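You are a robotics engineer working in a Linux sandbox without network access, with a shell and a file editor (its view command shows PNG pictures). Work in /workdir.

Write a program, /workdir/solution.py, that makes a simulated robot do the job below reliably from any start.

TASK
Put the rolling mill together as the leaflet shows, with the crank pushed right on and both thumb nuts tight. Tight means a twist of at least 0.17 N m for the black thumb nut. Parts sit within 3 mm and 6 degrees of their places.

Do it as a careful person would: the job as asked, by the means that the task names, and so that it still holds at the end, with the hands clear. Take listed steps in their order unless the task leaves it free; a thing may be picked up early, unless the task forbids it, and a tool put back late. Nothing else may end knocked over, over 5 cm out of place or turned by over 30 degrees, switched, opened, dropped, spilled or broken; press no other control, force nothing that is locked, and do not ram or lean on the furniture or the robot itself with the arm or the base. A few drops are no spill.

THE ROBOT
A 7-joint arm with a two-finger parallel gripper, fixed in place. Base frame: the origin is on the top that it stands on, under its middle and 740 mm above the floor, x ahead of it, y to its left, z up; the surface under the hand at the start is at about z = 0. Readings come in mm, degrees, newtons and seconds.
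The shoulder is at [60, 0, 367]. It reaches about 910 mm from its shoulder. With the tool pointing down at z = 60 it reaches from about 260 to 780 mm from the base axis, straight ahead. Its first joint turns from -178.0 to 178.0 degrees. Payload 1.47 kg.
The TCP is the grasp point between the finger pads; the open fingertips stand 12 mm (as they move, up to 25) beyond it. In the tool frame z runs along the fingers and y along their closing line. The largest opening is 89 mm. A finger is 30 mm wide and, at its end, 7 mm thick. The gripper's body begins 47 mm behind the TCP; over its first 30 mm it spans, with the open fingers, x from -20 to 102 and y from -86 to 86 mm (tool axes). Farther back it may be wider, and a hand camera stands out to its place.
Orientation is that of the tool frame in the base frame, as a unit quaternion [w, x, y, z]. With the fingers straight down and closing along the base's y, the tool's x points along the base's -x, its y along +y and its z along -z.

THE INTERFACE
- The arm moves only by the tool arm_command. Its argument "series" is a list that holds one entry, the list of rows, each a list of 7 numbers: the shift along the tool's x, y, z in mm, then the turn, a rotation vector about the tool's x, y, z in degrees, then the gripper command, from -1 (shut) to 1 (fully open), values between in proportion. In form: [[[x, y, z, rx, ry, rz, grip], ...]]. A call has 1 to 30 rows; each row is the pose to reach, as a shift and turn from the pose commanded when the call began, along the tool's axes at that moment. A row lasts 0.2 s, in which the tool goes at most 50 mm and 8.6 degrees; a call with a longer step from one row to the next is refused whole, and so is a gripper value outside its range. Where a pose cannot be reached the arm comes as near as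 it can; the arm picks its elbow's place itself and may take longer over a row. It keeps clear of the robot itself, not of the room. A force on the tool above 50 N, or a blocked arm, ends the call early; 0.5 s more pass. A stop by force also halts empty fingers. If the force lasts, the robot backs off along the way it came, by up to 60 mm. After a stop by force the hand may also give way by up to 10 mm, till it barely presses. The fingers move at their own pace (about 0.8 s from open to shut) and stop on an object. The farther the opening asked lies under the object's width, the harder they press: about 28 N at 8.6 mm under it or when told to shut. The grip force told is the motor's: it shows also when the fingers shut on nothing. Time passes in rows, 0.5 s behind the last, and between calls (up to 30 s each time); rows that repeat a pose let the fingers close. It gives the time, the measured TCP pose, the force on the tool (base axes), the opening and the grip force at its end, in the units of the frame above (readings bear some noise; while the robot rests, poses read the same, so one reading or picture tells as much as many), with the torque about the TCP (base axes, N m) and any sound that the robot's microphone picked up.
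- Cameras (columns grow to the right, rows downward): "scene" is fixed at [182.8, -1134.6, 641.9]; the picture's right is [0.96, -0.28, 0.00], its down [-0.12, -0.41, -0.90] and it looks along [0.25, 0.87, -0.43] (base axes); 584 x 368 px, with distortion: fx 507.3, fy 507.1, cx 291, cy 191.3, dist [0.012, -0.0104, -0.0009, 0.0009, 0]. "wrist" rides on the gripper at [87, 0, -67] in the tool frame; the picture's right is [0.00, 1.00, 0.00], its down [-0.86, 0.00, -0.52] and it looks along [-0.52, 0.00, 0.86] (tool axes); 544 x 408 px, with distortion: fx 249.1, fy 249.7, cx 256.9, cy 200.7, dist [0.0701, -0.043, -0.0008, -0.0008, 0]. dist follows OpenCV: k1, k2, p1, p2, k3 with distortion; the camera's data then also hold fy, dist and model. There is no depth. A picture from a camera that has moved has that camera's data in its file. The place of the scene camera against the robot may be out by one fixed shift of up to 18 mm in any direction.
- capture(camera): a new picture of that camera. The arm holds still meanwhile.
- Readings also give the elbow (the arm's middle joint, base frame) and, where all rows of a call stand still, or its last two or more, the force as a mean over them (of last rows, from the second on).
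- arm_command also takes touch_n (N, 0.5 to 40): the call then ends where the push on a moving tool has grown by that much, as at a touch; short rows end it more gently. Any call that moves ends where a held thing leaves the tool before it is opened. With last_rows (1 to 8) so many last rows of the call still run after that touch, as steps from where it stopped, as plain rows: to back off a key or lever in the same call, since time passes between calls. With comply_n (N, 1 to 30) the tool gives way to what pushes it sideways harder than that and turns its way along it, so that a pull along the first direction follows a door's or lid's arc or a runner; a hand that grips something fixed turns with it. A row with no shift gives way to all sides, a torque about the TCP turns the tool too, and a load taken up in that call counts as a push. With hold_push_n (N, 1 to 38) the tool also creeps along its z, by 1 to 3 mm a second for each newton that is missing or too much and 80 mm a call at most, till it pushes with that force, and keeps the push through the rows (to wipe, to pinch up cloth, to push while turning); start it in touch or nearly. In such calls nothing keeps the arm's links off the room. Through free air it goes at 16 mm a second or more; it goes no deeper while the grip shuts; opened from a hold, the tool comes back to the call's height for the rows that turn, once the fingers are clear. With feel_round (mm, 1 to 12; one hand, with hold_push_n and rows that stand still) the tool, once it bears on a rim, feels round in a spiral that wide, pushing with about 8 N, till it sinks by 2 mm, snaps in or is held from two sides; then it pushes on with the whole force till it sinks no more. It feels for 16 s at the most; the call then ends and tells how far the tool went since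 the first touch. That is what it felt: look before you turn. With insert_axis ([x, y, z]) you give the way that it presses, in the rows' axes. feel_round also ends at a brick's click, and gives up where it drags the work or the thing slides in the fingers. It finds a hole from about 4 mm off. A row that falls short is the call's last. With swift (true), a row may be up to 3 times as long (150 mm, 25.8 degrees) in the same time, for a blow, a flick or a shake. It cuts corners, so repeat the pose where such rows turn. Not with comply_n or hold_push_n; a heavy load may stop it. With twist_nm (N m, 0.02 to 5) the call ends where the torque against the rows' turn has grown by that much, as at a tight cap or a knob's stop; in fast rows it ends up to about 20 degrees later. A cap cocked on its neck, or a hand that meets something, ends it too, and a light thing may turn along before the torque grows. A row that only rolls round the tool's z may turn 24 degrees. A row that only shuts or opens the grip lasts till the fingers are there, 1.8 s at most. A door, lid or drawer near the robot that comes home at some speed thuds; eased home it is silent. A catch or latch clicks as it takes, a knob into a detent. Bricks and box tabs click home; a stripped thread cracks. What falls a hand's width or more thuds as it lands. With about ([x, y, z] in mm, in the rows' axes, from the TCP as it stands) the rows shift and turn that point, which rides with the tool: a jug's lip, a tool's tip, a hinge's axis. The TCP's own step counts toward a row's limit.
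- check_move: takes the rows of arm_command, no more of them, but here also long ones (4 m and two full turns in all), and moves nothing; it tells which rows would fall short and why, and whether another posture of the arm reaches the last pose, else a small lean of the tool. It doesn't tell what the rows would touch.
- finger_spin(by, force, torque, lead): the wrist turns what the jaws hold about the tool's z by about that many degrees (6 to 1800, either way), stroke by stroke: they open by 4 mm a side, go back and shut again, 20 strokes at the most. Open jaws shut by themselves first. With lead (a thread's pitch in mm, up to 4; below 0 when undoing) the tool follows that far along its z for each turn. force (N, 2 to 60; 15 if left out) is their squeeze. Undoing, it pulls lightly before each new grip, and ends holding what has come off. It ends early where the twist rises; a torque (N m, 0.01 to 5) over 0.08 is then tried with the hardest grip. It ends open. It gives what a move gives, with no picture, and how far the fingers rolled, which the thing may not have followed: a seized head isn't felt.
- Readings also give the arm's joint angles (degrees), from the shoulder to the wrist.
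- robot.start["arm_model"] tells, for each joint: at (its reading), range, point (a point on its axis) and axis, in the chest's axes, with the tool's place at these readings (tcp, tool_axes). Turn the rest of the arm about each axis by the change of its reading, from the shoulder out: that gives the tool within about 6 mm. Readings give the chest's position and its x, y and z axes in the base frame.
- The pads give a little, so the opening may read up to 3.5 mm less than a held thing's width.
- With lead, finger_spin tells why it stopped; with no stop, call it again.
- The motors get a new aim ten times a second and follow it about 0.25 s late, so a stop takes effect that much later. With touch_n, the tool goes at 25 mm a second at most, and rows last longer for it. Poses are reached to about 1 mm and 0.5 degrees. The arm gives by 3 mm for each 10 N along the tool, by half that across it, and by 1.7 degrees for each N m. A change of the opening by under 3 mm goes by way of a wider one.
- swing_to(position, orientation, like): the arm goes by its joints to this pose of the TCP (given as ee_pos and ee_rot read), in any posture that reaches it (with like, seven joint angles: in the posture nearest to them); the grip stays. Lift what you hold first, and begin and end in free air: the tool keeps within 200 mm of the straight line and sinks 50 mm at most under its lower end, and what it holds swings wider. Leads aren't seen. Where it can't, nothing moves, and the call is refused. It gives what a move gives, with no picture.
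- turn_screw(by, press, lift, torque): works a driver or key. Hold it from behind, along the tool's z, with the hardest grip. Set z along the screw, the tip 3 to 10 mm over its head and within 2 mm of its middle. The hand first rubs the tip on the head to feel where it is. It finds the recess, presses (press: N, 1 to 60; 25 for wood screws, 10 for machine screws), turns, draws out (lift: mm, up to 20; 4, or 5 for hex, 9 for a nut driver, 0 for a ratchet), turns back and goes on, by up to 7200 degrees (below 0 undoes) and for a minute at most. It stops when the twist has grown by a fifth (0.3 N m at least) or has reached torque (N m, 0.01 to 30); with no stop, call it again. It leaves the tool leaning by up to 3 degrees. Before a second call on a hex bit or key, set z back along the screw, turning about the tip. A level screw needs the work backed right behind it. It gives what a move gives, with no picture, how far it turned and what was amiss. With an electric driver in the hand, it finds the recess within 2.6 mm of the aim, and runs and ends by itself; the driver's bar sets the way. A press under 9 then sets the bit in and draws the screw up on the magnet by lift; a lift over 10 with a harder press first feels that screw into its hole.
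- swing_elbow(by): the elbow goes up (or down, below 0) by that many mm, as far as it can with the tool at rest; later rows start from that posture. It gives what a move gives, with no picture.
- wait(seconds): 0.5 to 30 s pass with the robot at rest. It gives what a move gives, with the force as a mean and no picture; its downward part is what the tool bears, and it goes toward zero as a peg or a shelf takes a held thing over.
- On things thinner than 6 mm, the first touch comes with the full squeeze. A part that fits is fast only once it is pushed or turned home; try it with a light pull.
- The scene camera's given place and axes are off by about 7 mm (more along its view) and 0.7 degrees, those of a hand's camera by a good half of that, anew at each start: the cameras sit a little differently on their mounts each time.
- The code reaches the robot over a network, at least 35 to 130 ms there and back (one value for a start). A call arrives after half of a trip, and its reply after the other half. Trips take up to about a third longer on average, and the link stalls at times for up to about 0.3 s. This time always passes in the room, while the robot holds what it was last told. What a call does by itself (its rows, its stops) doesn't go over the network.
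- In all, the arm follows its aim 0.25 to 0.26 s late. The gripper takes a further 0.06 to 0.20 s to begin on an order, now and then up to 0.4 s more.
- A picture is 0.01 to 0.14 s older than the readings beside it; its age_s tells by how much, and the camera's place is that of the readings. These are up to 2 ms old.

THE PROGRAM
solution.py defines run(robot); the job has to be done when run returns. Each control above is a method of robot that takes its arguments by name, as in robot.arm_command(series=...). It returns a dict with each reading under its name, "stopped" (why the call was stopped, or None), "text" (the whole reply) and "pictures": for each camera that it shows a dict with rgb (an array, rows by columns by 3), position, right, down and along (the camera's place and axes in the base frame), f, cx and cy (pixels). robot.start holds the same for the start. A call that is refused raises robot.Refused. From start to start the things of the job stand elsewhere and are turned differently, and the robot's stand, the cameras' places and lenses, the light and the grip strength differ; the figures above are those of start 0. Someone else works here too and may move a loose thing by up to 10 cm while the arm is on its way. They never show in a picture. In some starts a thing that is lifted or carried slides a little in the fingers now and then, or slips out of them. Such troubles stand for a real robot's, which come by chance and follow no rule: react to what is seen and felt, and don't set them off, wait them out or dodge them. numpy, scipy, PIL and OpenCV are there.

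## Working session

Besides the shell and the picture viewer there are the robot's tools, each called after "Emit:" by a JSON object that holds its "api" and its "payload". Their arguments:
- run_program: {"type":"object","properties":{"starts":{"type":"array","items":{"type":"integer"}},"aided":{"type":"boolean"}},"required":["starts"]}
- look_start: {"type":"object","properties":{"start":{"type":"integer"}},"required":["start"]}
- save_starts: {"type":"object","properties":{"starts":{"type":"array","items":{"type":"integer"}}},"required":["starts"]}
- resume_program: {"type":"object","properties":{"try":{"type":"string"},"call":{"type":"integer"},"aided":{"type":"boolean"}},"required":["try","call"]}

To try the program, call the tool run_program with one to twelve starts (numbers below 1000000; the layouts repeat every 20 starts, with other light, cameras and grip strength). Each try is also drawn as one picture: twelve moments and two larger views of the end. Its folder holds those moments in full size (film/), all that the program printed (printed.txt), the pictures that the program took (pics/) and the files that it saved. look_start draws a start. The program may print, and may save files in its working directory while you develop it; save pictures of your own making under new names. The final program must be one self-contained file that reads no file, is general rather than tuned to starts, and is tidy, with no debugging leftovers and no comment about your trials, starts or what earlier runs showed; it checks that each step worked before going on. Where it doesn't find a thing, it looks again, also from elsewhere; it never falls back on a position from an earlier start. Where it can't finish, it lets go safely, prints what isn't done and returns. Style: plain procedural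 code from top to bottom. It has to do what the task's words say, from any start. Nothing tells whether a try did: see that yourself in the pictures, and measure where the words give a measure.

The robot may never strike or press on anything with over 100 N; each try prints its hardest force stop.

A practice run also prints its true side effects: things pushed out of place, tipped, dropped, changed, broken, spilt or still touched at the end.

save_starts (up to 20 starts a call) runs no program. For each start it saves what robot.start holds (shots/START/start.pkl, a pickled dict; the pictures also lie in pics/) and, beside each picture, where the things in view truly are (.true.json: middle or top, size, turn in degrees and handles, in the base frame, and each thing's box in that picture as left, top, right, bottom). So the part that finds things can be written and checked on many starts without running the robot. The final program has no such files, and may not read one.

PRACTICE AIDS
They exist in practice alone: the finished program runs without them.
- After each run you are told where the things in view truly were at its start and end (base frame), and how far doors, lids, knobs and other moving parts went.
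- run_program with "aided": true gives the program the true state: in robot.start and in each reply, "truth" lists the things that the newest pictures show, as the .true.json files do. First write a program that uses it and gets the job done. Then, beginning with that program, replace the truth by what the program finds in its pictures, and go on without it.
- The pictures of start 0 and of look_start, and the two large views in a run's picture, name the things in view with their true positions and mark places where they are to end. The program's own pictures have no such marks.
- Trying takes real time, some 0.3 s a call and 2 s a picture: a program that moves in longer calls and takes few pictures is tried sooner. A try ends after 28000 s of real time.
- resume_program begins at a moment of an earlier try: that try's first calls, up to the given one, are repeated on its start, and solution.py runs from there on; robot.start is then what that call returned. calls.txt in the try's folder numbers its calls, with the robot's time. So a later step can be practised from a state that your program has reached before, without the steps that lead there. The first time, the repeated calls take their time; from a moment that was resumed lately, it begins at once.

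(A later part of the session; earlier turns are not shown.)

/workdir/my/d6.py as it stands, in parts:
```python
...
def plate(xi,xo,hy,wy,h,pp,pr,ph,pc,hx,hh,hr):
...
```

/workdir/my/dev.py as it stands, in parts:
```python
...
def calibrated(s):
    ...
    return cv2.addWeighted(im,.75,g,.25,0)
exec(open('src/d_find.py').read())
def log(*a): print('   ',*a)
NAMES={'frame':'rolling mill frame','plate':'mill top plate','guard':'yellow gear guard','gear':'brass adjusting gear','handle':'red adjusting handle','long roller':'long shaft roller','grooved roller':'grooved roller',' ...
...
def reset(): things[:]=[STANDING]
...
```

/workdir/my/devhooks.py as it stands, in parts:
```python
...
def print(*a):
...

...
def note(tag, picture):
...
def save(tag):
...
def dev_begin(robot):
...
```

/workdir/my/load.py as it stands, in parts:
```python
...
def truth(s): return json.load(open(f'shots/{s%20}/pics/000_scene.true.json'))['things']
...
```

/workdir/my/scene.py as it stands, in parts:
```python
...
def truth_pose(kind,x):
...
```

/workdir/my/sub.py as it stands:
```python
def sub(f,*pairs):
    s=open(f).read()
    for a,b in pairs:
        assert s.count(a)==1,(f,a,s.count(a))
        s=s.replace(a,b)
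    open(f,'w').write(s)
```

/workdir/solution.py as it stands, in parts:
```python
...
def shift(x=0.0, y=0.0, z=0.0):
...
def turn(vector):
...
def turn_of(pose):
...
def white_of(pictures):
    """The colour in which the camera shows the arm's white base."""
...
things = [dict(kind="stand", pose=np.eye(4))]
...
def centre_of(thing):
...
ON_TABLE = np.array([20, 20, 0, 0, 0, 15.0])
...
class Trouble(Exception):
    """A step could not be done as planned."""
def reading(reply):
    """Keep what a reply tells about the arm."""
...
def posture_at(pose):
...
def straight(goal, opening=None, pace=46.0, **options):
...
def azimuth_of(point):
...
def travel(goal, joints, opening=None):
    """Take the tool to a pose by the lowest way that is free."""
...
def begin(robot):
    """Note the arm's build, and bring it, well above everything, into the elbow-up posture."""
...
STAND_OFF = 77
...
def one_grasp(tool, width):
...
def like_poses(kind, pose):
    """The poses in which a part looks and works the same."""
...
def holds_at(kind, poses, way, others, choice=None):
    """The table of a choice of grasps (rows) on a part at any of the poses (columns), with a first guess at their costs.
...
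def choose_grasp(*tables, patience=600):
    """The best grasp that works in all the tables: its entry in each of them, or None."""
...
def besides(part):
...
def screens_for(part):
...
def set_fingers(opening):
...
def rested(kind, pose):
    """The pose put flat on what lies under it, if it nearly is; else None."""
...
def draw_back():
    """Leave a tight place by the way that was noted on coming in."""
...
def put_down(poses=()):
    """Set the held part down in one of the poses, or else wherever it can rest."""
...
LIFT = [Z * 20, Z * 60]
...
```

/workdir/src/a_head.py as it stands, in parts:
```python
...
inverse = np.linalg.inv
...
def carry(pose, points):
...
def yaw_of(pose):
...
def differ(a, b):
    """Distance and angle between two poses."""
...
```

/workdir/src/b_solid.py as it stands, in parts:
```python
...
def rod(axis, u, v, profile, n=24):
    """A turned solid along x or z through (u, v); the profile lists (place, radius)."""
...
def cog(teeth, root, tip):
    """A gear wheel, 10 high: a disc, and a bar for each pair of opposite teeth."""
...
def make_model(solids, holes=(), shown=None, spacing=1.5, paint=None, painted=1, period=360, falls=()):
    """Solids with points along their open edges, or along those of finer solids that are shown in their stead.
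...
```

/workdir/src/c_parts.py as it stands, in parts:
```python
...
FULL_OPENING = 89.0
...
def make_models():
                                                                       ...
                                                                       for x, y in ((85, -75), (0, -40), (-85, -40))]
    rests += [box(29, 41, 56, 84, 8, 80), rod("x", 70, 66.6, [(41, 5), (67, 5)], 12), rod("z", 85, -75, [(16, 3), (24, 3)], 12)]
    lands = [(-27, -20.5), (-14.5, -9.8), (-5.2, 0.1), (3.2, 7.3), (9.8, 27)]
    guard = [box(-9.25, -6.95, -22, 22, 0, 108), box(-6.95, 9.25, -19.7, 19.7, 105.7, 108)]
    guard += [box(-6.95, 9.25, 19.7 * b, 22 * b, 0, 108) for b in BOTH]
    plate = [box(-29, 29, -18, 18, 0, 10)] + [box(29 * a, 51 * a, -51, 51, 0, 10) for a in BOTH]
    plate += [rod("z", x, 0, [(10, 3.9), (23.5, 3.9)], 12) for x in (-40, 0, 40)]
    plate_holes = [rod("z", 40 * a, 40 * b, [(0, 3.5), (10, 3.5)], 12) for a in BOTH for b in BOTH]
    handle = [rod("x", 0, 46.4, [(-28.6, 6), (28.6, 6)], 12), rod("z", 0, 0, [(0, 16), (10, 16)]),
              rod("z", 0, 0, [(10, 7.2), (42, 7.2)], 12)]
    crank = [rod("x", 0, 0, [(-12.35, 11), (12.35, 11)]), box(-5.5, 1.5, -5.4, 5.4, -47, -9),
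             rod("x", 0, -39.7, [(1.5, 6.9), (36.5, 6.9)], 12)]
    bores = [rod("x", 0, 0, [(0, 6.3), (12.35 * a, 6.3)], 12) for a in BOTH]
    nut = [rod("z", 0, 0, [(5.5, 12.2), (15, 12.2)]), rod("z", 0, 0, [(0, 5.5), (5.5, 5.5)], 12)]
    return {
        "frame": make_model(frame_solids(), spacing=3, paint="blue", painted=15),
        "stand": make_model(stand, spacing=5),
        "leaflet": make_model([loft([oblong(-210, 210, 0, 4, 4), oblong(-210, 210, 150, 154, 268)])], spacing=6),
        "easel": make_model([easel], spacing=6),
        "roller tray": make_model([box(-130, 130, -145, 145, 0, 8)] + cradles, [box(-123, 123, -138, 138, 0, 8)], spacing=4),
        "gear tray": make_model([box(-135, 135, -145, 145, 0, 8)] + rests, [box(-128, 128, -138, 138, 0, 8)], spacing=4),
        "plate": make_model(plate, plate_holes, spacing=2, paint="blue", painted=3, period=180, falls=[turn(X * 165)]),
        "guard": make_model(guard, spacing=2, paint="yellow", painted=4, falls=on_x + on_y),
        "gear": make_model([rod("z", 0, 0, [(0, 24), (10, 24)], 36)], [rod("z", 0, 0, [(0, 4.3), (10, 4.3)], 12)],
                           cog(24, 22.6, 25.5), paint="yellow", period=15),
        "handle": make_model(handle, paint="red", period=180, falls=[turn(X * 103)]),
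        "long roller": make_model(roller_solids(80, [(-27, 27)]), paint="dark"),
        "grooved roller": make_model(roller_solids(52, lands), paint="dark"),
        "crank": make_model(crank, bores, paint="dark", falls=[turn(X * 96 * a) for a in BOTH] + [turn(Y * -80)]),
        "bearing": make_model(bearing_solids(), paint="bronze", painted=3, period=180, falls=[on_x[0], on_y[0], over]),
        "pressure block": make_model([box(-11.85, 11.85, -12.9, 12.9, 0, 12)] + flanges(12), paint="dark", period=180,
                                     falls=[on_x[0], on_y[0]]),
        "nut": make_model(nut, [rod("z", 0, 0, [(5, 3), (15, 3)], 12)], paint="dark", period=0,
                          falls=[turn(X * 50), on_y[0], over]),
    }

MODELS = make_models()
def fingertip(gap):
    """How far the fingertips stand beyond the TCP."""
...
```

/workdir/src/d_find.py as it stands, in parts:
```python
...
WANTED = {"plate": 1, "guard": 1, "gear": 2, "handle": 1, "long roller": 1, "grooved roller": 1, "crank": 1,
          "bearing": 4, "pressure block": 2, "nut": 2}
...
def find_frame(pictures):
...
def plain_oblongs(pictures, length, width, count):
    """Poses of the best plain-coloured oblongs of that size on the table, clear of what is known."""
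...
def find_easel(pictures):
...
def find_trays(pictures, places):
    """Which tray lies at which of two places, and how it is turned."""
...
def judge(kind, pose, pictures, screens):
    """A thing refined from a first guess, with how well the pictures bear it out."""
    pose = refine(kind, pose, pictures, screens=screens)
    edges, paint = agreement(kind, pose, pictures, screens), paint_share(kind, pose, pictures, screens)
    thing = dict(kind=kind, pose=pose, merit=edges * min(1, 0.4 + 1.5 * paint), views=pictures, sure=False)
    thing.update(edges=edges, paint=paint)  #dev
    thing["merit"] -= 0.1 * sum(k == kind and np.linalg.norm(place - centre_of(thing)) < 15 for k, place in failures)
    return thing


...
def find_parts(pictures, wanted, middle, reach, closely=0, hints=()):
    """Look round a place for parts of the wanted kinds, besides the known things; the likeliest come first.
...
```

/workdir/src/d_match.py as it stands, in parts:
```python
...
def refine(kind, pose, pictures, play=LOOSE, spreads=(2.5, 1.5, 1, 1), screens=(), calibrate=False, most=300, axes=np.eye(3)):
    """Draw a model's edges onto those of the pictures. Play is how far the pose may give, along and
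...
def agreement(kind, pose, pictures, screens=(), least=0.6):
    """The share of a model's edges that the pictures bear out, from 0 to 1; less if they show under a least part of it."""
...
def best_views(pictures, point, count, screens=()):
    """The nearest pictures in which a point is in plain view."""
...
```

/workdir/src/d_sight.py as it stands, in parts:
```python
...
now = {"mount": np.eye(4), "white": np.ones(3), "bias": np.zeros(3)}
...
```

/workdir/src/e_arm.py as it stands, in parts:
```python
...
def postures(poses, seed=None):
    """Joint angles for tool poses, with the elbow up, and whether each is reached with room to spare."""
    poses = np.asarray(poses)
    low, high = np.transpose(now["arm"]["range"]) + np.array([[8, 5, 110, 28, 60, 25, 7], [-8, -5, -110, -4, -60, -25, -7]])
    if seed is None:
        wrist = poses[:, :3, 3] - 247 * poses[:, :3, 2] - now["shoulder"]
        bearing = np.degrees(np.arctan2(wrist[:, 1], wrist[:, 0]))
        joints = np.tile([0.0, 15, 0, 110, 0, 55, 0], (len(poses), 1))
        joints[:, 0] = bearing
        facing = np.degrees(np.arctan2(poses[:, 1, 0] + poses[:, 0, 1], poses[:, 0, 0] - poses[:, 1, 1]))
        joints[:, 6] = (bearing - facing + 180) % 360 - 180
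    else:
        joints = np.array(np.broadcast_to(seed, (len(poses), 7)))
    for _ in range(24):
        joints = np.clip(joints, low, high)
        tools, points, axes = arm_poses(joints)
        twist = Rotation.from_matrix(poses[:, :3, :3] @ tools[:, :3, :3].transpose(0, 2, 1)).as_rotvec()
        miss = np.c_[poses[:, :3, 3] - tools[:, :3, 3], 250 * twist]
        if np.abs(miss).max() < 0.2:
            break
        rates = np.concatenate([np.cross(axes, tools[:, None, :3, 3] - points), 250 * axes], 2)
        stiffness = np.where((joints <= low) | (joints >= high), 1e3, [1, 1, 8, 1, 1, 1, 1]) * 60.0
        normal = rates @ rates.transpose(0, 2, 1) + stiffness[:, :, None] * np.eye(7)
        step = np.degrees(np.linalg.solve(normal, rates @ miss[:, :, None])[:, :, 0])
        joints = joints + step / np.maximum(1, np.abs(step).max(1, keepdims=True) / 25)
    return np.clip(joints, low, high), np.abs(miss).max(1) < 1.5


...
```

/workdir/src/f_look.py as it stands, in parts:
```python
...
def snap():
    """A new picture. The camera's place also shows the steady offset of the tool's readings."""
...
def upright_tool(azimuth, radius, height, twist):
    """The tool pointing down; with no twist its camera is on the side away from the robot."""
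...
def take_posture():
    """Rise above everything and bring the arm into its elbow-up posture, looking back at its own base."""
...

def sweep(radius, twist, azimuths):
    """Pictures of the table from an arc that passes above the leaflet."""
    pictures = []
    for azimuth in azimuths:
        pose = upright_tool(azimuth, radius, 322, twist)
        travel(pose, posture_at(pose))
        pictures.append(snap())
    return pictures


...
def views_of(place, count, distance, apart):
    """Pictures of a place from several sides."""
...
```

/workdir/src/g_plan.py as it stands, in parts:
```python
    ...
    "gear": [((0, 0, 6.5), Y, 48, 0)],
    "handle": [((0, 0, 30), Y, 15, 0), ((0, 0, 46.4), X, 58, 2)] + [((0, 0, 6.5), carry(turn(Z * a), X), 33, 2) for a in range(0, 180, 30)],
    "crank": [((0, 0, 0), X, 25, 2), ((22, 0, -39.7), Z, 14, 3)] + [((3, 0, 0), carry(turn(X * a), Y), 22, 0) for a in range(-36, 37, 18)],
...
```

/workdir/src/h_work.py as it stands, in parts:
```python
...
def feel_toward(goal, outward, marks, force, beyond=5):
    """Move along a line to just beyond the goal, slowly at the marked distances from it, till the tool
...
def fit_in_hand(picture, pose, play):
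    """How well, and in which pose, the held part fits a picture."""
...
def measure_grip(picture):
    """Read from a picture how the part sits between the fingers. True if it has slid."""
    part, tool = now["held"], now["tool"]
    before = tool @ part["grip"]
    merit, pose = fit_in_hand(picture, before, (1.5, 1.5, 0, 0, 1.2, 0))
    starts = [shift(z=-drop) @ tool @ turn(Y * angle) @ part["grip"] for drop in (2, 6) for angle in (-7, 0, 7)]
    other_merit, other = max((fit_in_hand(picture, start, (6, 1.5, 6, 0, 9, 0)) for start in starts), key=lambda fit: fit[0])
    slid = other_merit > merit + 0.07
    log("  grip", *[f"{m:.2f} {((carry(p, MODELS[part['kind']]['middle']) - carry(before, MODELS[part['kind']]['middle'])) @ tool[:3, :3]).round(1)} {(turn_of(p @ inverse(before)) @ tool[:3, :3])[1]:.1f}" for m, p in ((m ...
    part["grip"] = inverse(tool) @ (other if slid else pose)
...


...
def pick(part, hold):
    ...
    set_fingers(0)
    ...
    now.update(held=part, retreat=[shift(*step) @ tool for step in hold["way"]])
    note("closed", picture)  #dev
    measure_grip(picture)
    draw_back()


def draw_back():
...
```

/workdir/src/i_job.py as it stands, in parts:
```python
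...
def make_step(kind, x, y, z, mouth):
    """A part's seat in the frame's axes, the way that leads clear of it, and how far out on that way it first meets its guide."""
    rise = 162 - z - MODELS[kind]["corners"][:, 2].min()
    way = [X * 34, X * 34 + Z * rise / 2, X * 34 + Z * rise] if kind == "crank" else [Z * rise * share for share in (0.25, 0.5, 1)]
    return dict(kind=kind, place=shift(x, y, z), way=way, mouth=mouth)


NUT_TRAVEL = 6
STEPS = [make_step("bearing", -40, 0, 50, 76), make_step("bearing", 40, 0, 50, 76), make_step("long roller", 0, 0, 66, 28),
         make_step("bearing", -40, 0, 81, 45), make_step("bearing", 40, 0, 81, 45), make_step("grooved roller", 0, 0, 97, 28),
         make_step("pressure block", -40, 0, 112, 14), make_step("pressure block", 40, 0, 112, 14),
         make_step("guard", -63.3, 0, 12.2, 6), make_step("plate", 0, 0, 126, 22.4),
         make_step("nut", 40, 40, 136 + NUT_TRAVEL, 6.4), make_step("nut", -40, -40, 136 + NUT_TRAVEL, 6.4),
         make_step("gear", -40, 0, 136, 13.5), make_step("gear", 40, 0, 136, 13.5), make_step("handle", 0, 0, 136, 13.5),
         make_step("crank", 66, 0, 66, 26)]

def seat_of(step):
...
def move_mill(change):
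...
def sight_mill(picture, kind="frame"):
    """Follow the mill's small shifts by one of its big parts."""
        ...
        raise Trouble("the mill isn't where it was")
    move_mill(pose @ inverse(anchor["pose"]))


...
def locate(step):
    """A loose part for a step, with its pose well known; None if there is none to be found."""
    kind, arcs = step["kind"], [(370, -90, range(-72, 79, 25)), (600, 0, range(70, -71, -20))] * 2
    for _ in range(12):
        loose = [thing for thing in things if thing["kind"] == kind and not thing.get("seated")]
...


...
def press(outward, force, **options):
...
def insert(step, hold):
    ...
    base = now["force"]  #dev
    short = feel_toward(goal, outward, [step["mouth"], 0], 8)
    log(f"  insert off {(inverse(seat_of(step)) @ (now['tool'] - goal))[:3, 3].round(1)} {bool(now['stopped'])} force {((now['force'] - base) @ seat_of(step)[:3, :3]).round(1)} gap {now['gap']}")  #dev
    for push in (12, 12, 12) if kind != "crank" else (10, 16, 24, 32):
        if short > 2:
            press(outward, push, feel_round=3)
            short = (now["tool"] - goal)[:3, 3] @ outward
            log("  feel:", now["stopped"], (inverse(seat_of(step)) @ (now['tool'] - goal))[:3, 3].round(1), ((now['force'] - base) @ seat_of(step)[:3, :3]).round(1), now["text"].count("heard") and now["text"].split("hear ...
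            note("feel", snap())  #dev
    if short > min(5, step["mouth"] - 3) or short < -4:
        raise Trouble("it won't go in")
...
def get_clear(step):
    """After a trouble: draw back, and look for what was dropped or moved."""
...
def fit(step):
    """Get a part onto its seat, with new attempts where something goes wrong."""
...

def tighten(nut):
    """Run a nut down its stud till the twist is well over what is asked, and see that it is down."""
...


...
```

```bash
cd /workdir; export OMP_NUM_THREADS=1; python3 - <<'EOF'
exec(open('my/sub.py').read())
sub('src/c_parts.py',('''    handle = [rod("x", 0, 46.4, [(-28.6, 6), (28.6, 6)], 12), rod("z", 0, 0, [(0, 16), (10, 16)]),
              rod("z", 0, 0, [(10, 7.2), (42, 7.2)], 12)]
''','''    tee = [rod("x", 0, 46.1, [(-27.9, 6), (27.9, 6)], 16), rod("z", 0, 0, [(10, 7.2), (42, 7.2)], 12)]
'''),('make_model(handle, paint="red"','make_model(tee + [rod("z", 0, 0, [(0, 16), (10, 16)])], (), tee + cog(16, 14.6, 17.5),\n                             paint="red"'))
sub('src/e_arm.py',('[8, 5, 110, 28, 60, 25, 7]','[8, 5, 110, 40, 60, 25, 7]'))
sub('src/g_plan.py',('((0, 0, 46.4), X, 58, 2)','((0, 0, 46), X, 56, 2)'))
sub('src/h_work.py',('''    merit, pose = fit_in_hand(picture, before, (1.5, 1.5, 0, 0, 1.2, 0))
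''','''    merit, pose = fit_in_hand(picture, before, (1, 1.5, 0, 0, 0.3, 0))
'''),('''    note("closed", picture)  #dev
    measure_grip(picture)
''','''    note("closed", picture)  #dev
    merit, pose = fit_in_hand(picture, now["tool"] @ part["grip"], (1, 1.5, 0, 0, 0.3, 0))
    log(f"  closed {merit:.2f} {((carry(pose, MODELS[part['kind']]['middle']) - carry(now['tool'] @ part['grip'], MODELS[part['kind']]['middle'])) @ now['tool'][:3, :3]).round(1)} {differ(pose, now['tool'] @ part['grip'])[1]:.1f}")  #dev
    part["grip"] = inverse(now["tool"]) @ pose
'''))
sub('src/i_job.py',('make_step("crank", 66, 0, 66, 26)','make_step("crank", 64.5, 0, 66, 28)'),('[X * 34, X * 34 + Z * rise / 2, X * 34 + Z * rise]','[X * 36, X * 36 + Z * rise / 2, X * 36 + Z * rise]'),
('''    move_mill(pose @ inverse(anchor["pose"]))
''','''    if differ(pose, anchor["pose"])[0] < 3.5:
        pose = refine(kind, anchor["pose"], [picture], np.array([0.3, 0.3, 0, 0, 0, 0.2]), (3, 2, 1.5, 1), screens, most=600)
        log(f"   firm {(inverse(anchor['pose']) @ pose)[:2, 3].round(1)} {yaw_of(inverse(anchor['pose']) @ pose):.1f}")  #dev
    move_mill(pose @ inverse(anchor["pose"]))
'''),
('''    short = feel_toward(goal, outward, [step["mouth"], 0], 8)
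''','''    short = feel_toward(goal, outward, [step["mouth"], 0], 8, 10)
'''),
('''    for push in (12, 12, 12) if kind != "crank" else (10, 16, 24, 32):
        if short > 2:
            press(outward, push, feel_round=3)
''','''    for _ in range(3):
        if short > 2:
            press(outward, 12, feel_round=3)
'''),
('or short < -4:','or short < -7:'))
EOF
cat > my/r2.py <<'EOF'
exec(open('my/dev.py').read())
MODELS['tail']=make_model([rod("x",0,0,[(56,5.9),(80,5.9)],12)])
MODELS['grooves']=make_model([rod("x", 0, 0, [(a, 14.9), (b, 14.9)]) for a, b in [(-14.5, -9.8), (-5.2, 0.1), (3.2, 7.3)]])
for s in range(10):
    reset(); P=calibrated(s); o=f"{s} "
    for x in truth(s):
        if 'roller' in x['name']:
            k={v:k for k,v in NAMES.items()}[x['name']]; T=truth_pose(k,x); V=best_views(P,T[:3,3],4)
            o+=f" | {k[:4]}: "
            for kk in ('long roller','grooved roller'):
                g=judge(kk,T,V,[]); o+=f"{g['merit']:.2f} "
            o+=f"tail {agreement('tail',g['pose'],V):.2f} gr {agreement('grooves',g['pose'],V):.2f}"
    print(o)
EOF
sed -i 's/for f in open(.my\/pieces.).read().split()\[6:\]/for f in open("my\/pieces").read().split()[6:]/' my/dev.py; python3 my/r2.py
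```

```text
0  | long: 0.66 0.40 tail 0.46 gr 0.22 | groo: 0.58 0.61 tail 0.06 gr 0.56
1  | long: 0.65 0.40 tail 0.51 gr 0.18 | groo: 0.51 0.59 tail 0.04 gr 0.57
2  | long: 0.69 0.41 tail 0.57 gr 0.21 | groo: 0.60 0.62 tail 0.05 gr 0.59
3  | long: 0.63 0.35 tail 0.50 gr 0.18 | groo: 0.58 0.60 tail 0.07 gr 0.57
4  | long: 0.70 0.41 tail 0.59 gr 0.23 | groo: 0.52 0.61 tail 0.06 gr 0.63
5  | long: 0.67 0.41 tail 0.52 gr 0.23 | groo: 0.59 0.59 tail 0.06 gr 0.52
6  | long: 0.62 0.37 tail 0.43 gr 0.18 | groo: 0.50 0.54 tail 0.03 gr 0.49
7  | long: 0.68 0.37 tail 0.57 gr 0.16 | groo: 0.56 0.65 tail 0.07 gr 0.69
8  | long: 0.72 0.43 tail 0.55 gr 0.24 | groo: 0.57 0.61 tail 0.04 gr 0.58
9  | long: 0.62 0.36 tail 0.48 gr 0.16 | groo: 0.55 0.56 tail 0.06 gr 0.52
```

```bash
cd /workdir; export OMP_NUM_THREADS=1; python3 - <<'EOF'
exec(open('my/sub.py').read())
sub('src/c_parts.py',('''        "grooved roller": make''','''        "long shaft": make_model([rod("x", 0, 0, [(56, 5.9), (80, 5.9)], 12)]),
        "grooved roller": make'''))
sub('src/d_find.py',('''    thing = dict(kind=kind, pose=pose, merit=edges''','''    if kind == "long roller":
        edges *= min(1, 0.5 + 2 * agreement("long shaft", pose, pictures, screens))
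    thing = dict(kind=kind, pose=pose, merit=edges'''))
s=open('src/i_job.py').read()
s=s[:s.index('def tighten')]+'''def spin_nut(tool, loosen):
    """Come down round a nut and turn it till the twist is well over what is asked. True if it got there."""
    now["retreat"] = [now["aim"]]
    straight(tool @ shift(z=-20), pace=22)
    if feel_toward(tool, Z, [], 6, 0) > 2.5:
        raise Trouble("the fingers met something")
    for by in [-240] * loosen + [1800] * 3:
        reply = reading(now["robot"].finger_spin(by=by, force=15, torque=0.26 if by > 0 else 0.4, lead=float(np.sign(by))))
        now.update(aim=now["tool"], opening=now["gap"])
        log("  spin", reply["clock"], (inverse(tool) @ now['tool'])[:3, 3].round(1), reply["fingers rolled"], reply["strokes"], reply["stopped"], now["text"].count("heard") and now["text"].split("heard")[1])  #dev
        if now["stopped"] and by > 0:
            break
    tight = "torque asked for" in (now["stopped"] or "")
    set_fingers(max(now["gap"], 36))
    now["retreat"] = [now["aim"] @ shift(z=-back) for back in (10, 22, 40, STAND_OFF)]
    draw_back()
    return tight


def tighten(nut, step):
    """Screw down a nut that has been set on its stud, and see that it bears on the plate."""
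    spin, tight = one_grasp(shift(z=10.5) @ turn(X * 180) @ shift(z=4.5 - fingertip(25)), 25), False
    for attempt in range(5):
        try:
            get_clear(step)
            holds = choose_grasp(holds_at("nut", like_poses("nut", nut["pose"]), LIFT[:1], besides(nut), spin))
            if not holds:
                break
            tool = holds[0]["pose"] @ inverse(holds[0]["grip"])
            travel(tool @ shift(z=-STAND_OFF), holds[0]["back_posture"], holds[0]["opening"])
            picture, screens, before = snap(), screens_for(nut), nut["pose"]
            note("nut", picture)  #dev
            sight_mill(picture)
            poses = [refine("nut", shift(z=-down) @ seat_of(step), [picture], np.r_[0, 0, 9, 0, 0, 0], screens=screens) for down in (0, 3, 6)]
            nut["pose"] = max(poses, key=lambda pose: agreement("nut", pose, [picture], screens))
            rise = (nut["pose"] - seat_of(step))[2, 3] + NUT_TRAVEL
            log(f"  nut rise {rise:.1f} merit {agreement('nut', nut['pose'], [picture], screens):.2f} tight {tight}")  #dev
            if tight and rise < 2.5:
                return
            tight = spin_nut(shift(*(nut["pose"] - before)[:3, 3]) @ tool, loosen=tight)
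        except (Trouble, now["robot"].Refused) as trouble:
            print(f"nut: {trouble}")
    raise Trouble("a nut couldn't be tightened")


def survey():
    """Find the frame, the easel, the trays and the parts, and the camera's true seat on the hand."""
    del things[1:]
    take_posture()
    pictures = [snap()]
    now["white"] = white_of(pictures)
    for arc in ARCS:
        pictures += sweep(*arc)
        pose = find_frame(pictures)
        if pose is not None:
            break
    else:
        raise Trouble("the frame isn't to be found")
    frame = dict(kind="frame", pose=pose, seated=True, sure=True)
    frame["pose"] = refine("frame", pose, best_views(pictures, centre_of(frame), 8), ON_TABLE, (4, 3, 2, 1.5), calibrate=True)
    things.append(frame)
    things.append(find_easel(pictures))
    pictures += views_of(centre_of(frame), 4, 260, 85)
    views = best_views(pictures, centre_of(frame), 10)
    pose = max([frame["pose"], frame["pose"] @ turn(Z * 180)], key=lambda pose: agreement("frame", pose, views))
    frame["pose"] = refine("frame", pose, views, ON_TABLE, (4, 3, 2, 1.5, 1, 1), calibrate=True, most=600)
    log(f"frame {frame['pose'][:2, 3].round(1)} {yaw_of(frame['pose']):.1f} merit {agreement('frame', frame['pose'], views):.2f} easel {things[2]['merit']:.2f} mount {now['mount'][:3, 3].round(1)} {turn_of(now['mount']).round(2)} white {now['white'].round(2)}")  #dev
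    if agreement("frame", frame["pose"], views) < 0.3:
        raise Trouble("the frame isn't clearly seen")
    places = list(plain_oblongs(pictures, 276, 250, 2))
    for place in sorted(places, key=lambda place: differ(place, now["tool"])[0]):
        pictures += views_of(place[:3, 3], 2, 330, 100)
    things.extend(find_trays(pictures, places))
    for part in find_parts(pictures, WANTED, centre_of(frame), 560):
        kind = part["kind"]
        if sum(thing["kind"] == kind for thing in things) < WANTED[kind]:
            part["sure"] = part["merit"] > 0.5 and rested(kind, part["pose"]) is not None and (part["pose"][2, 2] > 0.9 or "roller" in kind)
            things.append(part)
    log("found", " ".join(f"{t['kind'][:4]} {t['merit']:.2f}{'' if t.get('sure', 1) else '?'}" for t in things[2:]))  #dev


def withdraw():
    """Put down what is still held, and raise the hand clear of everything."""
    if now["held"] and now["gap"] < 3:
        now["held"] = None
    draw_back()
    if now["held"]:
        put_down()
    pose = upright_tool(azimuth_of(now["tool"][:3, 3]), 400, 360, 0)
    travel(pose, posture_at(pose), FULL_OPENING)


def insist(action):
    """Carry an action out, in up to three goes. True if it got done."""
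    for _ in range(3):
        try:
            action()
            return True
        except (Trouble, now["robot"].Refused) as trouble:
            print(trouble)
    return False


def run(robot):
    first = dev_begin(robot)  #dev
    if first is None:  #dev
        first = 0 if insist(survey) else None  #dev
    left = STEPS[first:] if first is not None else list(STEPS)  #dev
    #final begin(robot)
    #final left = list(STEPS)
    try:
        if first is None:  #dev
        #final if not insist(survey):
            raise Trouble("the table couldn't be made out")
        while left:
            save(16 - len(left))  #dev
            part = fit(left[0])
            if part["kind"] == "nut" and os.path.exists("/workdir/my/nospin"): left.pop(0); continue  #dev
            if part["kind"] == "nut":
                tighten(part, left[0])
            left.pop(0)
    except Trouble as trouble:
        print(f"Not done: {', '.join(step['kind'] for step in left)} ({trouble})")
    insist(withdraw)
    save("end")  #dev
'''
s=s.replace('''    kind, arcs = step["kind"], [(370, -90, range(-72, 79, 25)), (600, 0, range(70, -71, -20))] * 2
''','''    kind, arcs = step["kind"], ARCS * 2
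''')
open('src/i_job.py','w').write(s)
sub('src/f_look.py',('def sweep(radius','ARCS = [(370, -90, range(-72, 79, 25)), (600, 0, range(70, -71, -20))]\n\n\ndef sweep(radius'))
EOF
rm my/resume.txt; my/build.sh $(cat my/pieces) my/devhooks.py; cat > my/lint.py <<'EOF'
import ast,sys,builtins,symtable
src=open('solution.py').read(); top=symtable.symtable(src,'s','exec'); G={s.get_name() for s in top.get_symbols() if s.is_assigned() or s.is_imported() or s.is_namespace()}
used=set()
def walk(t):
    for s in t.get_symbols():
        if s.is_global() and s.is_referenced():
            used.add(s.get_name())
            if s.get_name() not in G and not hasattr(builtins,s.get_name()): print('undefined',s.get_name(),'in',t.get_name())
        if t.get_type()=='function' and s.is_local() and not s.is_referenced() and not s.is_parameter() and s.get_name()!='_' and not any(s.get_name() in c.get_identifiers() for c in t.get_children()): print('unused local',s.get_name(),t.get_name())
    for c in t.get_children(): walk(c)
walk(top); print('unused globals',G-used-{'run'})
EOF
python3 my/lint.py; free -m
```

```text
1735 solution.py
unused local a rod
unused local pitch cog
unused local tooth cog
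unused local k cog
unused local z cog
unused local b bearing_solids
unused local spots white_of
unused local line nearest_edges
unused local around best_views
unused local here floors_for
unused local views find_trays
unused local k paint_spots
unused local taken find_parts
unused local points room
unused local axes room
unused local grip follow
unused local times way_through
unused local before travel
unused local after travel
unused local tool try_hold
unused local model resting_places
unused local attempt tighten
unused globals {'time', 'LEVEL'}
               total        used        free      shared  buff/cache   available
Mem:            3984         359        3281          13         565        3625
Swap:              0           0           0
```

```bash
cd /workdir && ls && ls my src && cat my/pieces && wc -l src/*.py solution.py
```

```text
__pycache__
my
pics
runs
shots
solution.py
src
start0
my:
P5.pkl
P5b.pkl
ba.py
build.sh
d5.py
d6.py
d_frame.py
d_parts.py
dev.py
devhooks.py
e1.py
e2.py
e3.py
e4.py
e5.py
el.py
fitdim.py
g1.py
g2.py
g3.py
g4.py
geo.py
h1.py
h2.py
h3.py
h4.py
i13.py
i13b.py
i13c.py
i13d.py
i13e.py
i_exp.py
l1.py
lint.py
load.py
m_collect.py
m_exp.py
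m_mech.py
m_survey.py
meas.py
mlib.py
mock.py
mont.py
mont0.png
mont1.png
mont2.png
nospin
notes.py
p1.py
p2.py
p3.py
pieces
q.py
r1.py
r2.py
scene.py
show.py
sub.py
summ.py
summ2.py
t.png
t2.png
t3.png
t_ik.py
v1.py
v2.py
v3.py
v4.py
v5.py
v6.py
v7.py
x1.py

src:
a_head.py
b_solid.py
c_parts.py
d_find.py
d_match.py
d_sight.py
e_arm.py
f_look.py
g_plan.py
h_work.py
i_job.py
src/a_head.py src/b_solid.py src/c_parts.py src/d_sight.py src/d_match.py src/d_find.py src/e_arm.py src/f_look.py src/g_plan.py src/h_work.py src/i_job.py
    63 src/a_head.py
   120 src/b_solid.py
   107 src/c_parts.py
   158 src/d_find.py
   174 src/d_match.py
    77 src/d_sight.py
   193 src/e_arm.py
    73 src/f_look.py
   118 src/g_plan.py
   240 src/h_work.py
   335 src/i_job.py
  1735 solution.py
  3393 total
```

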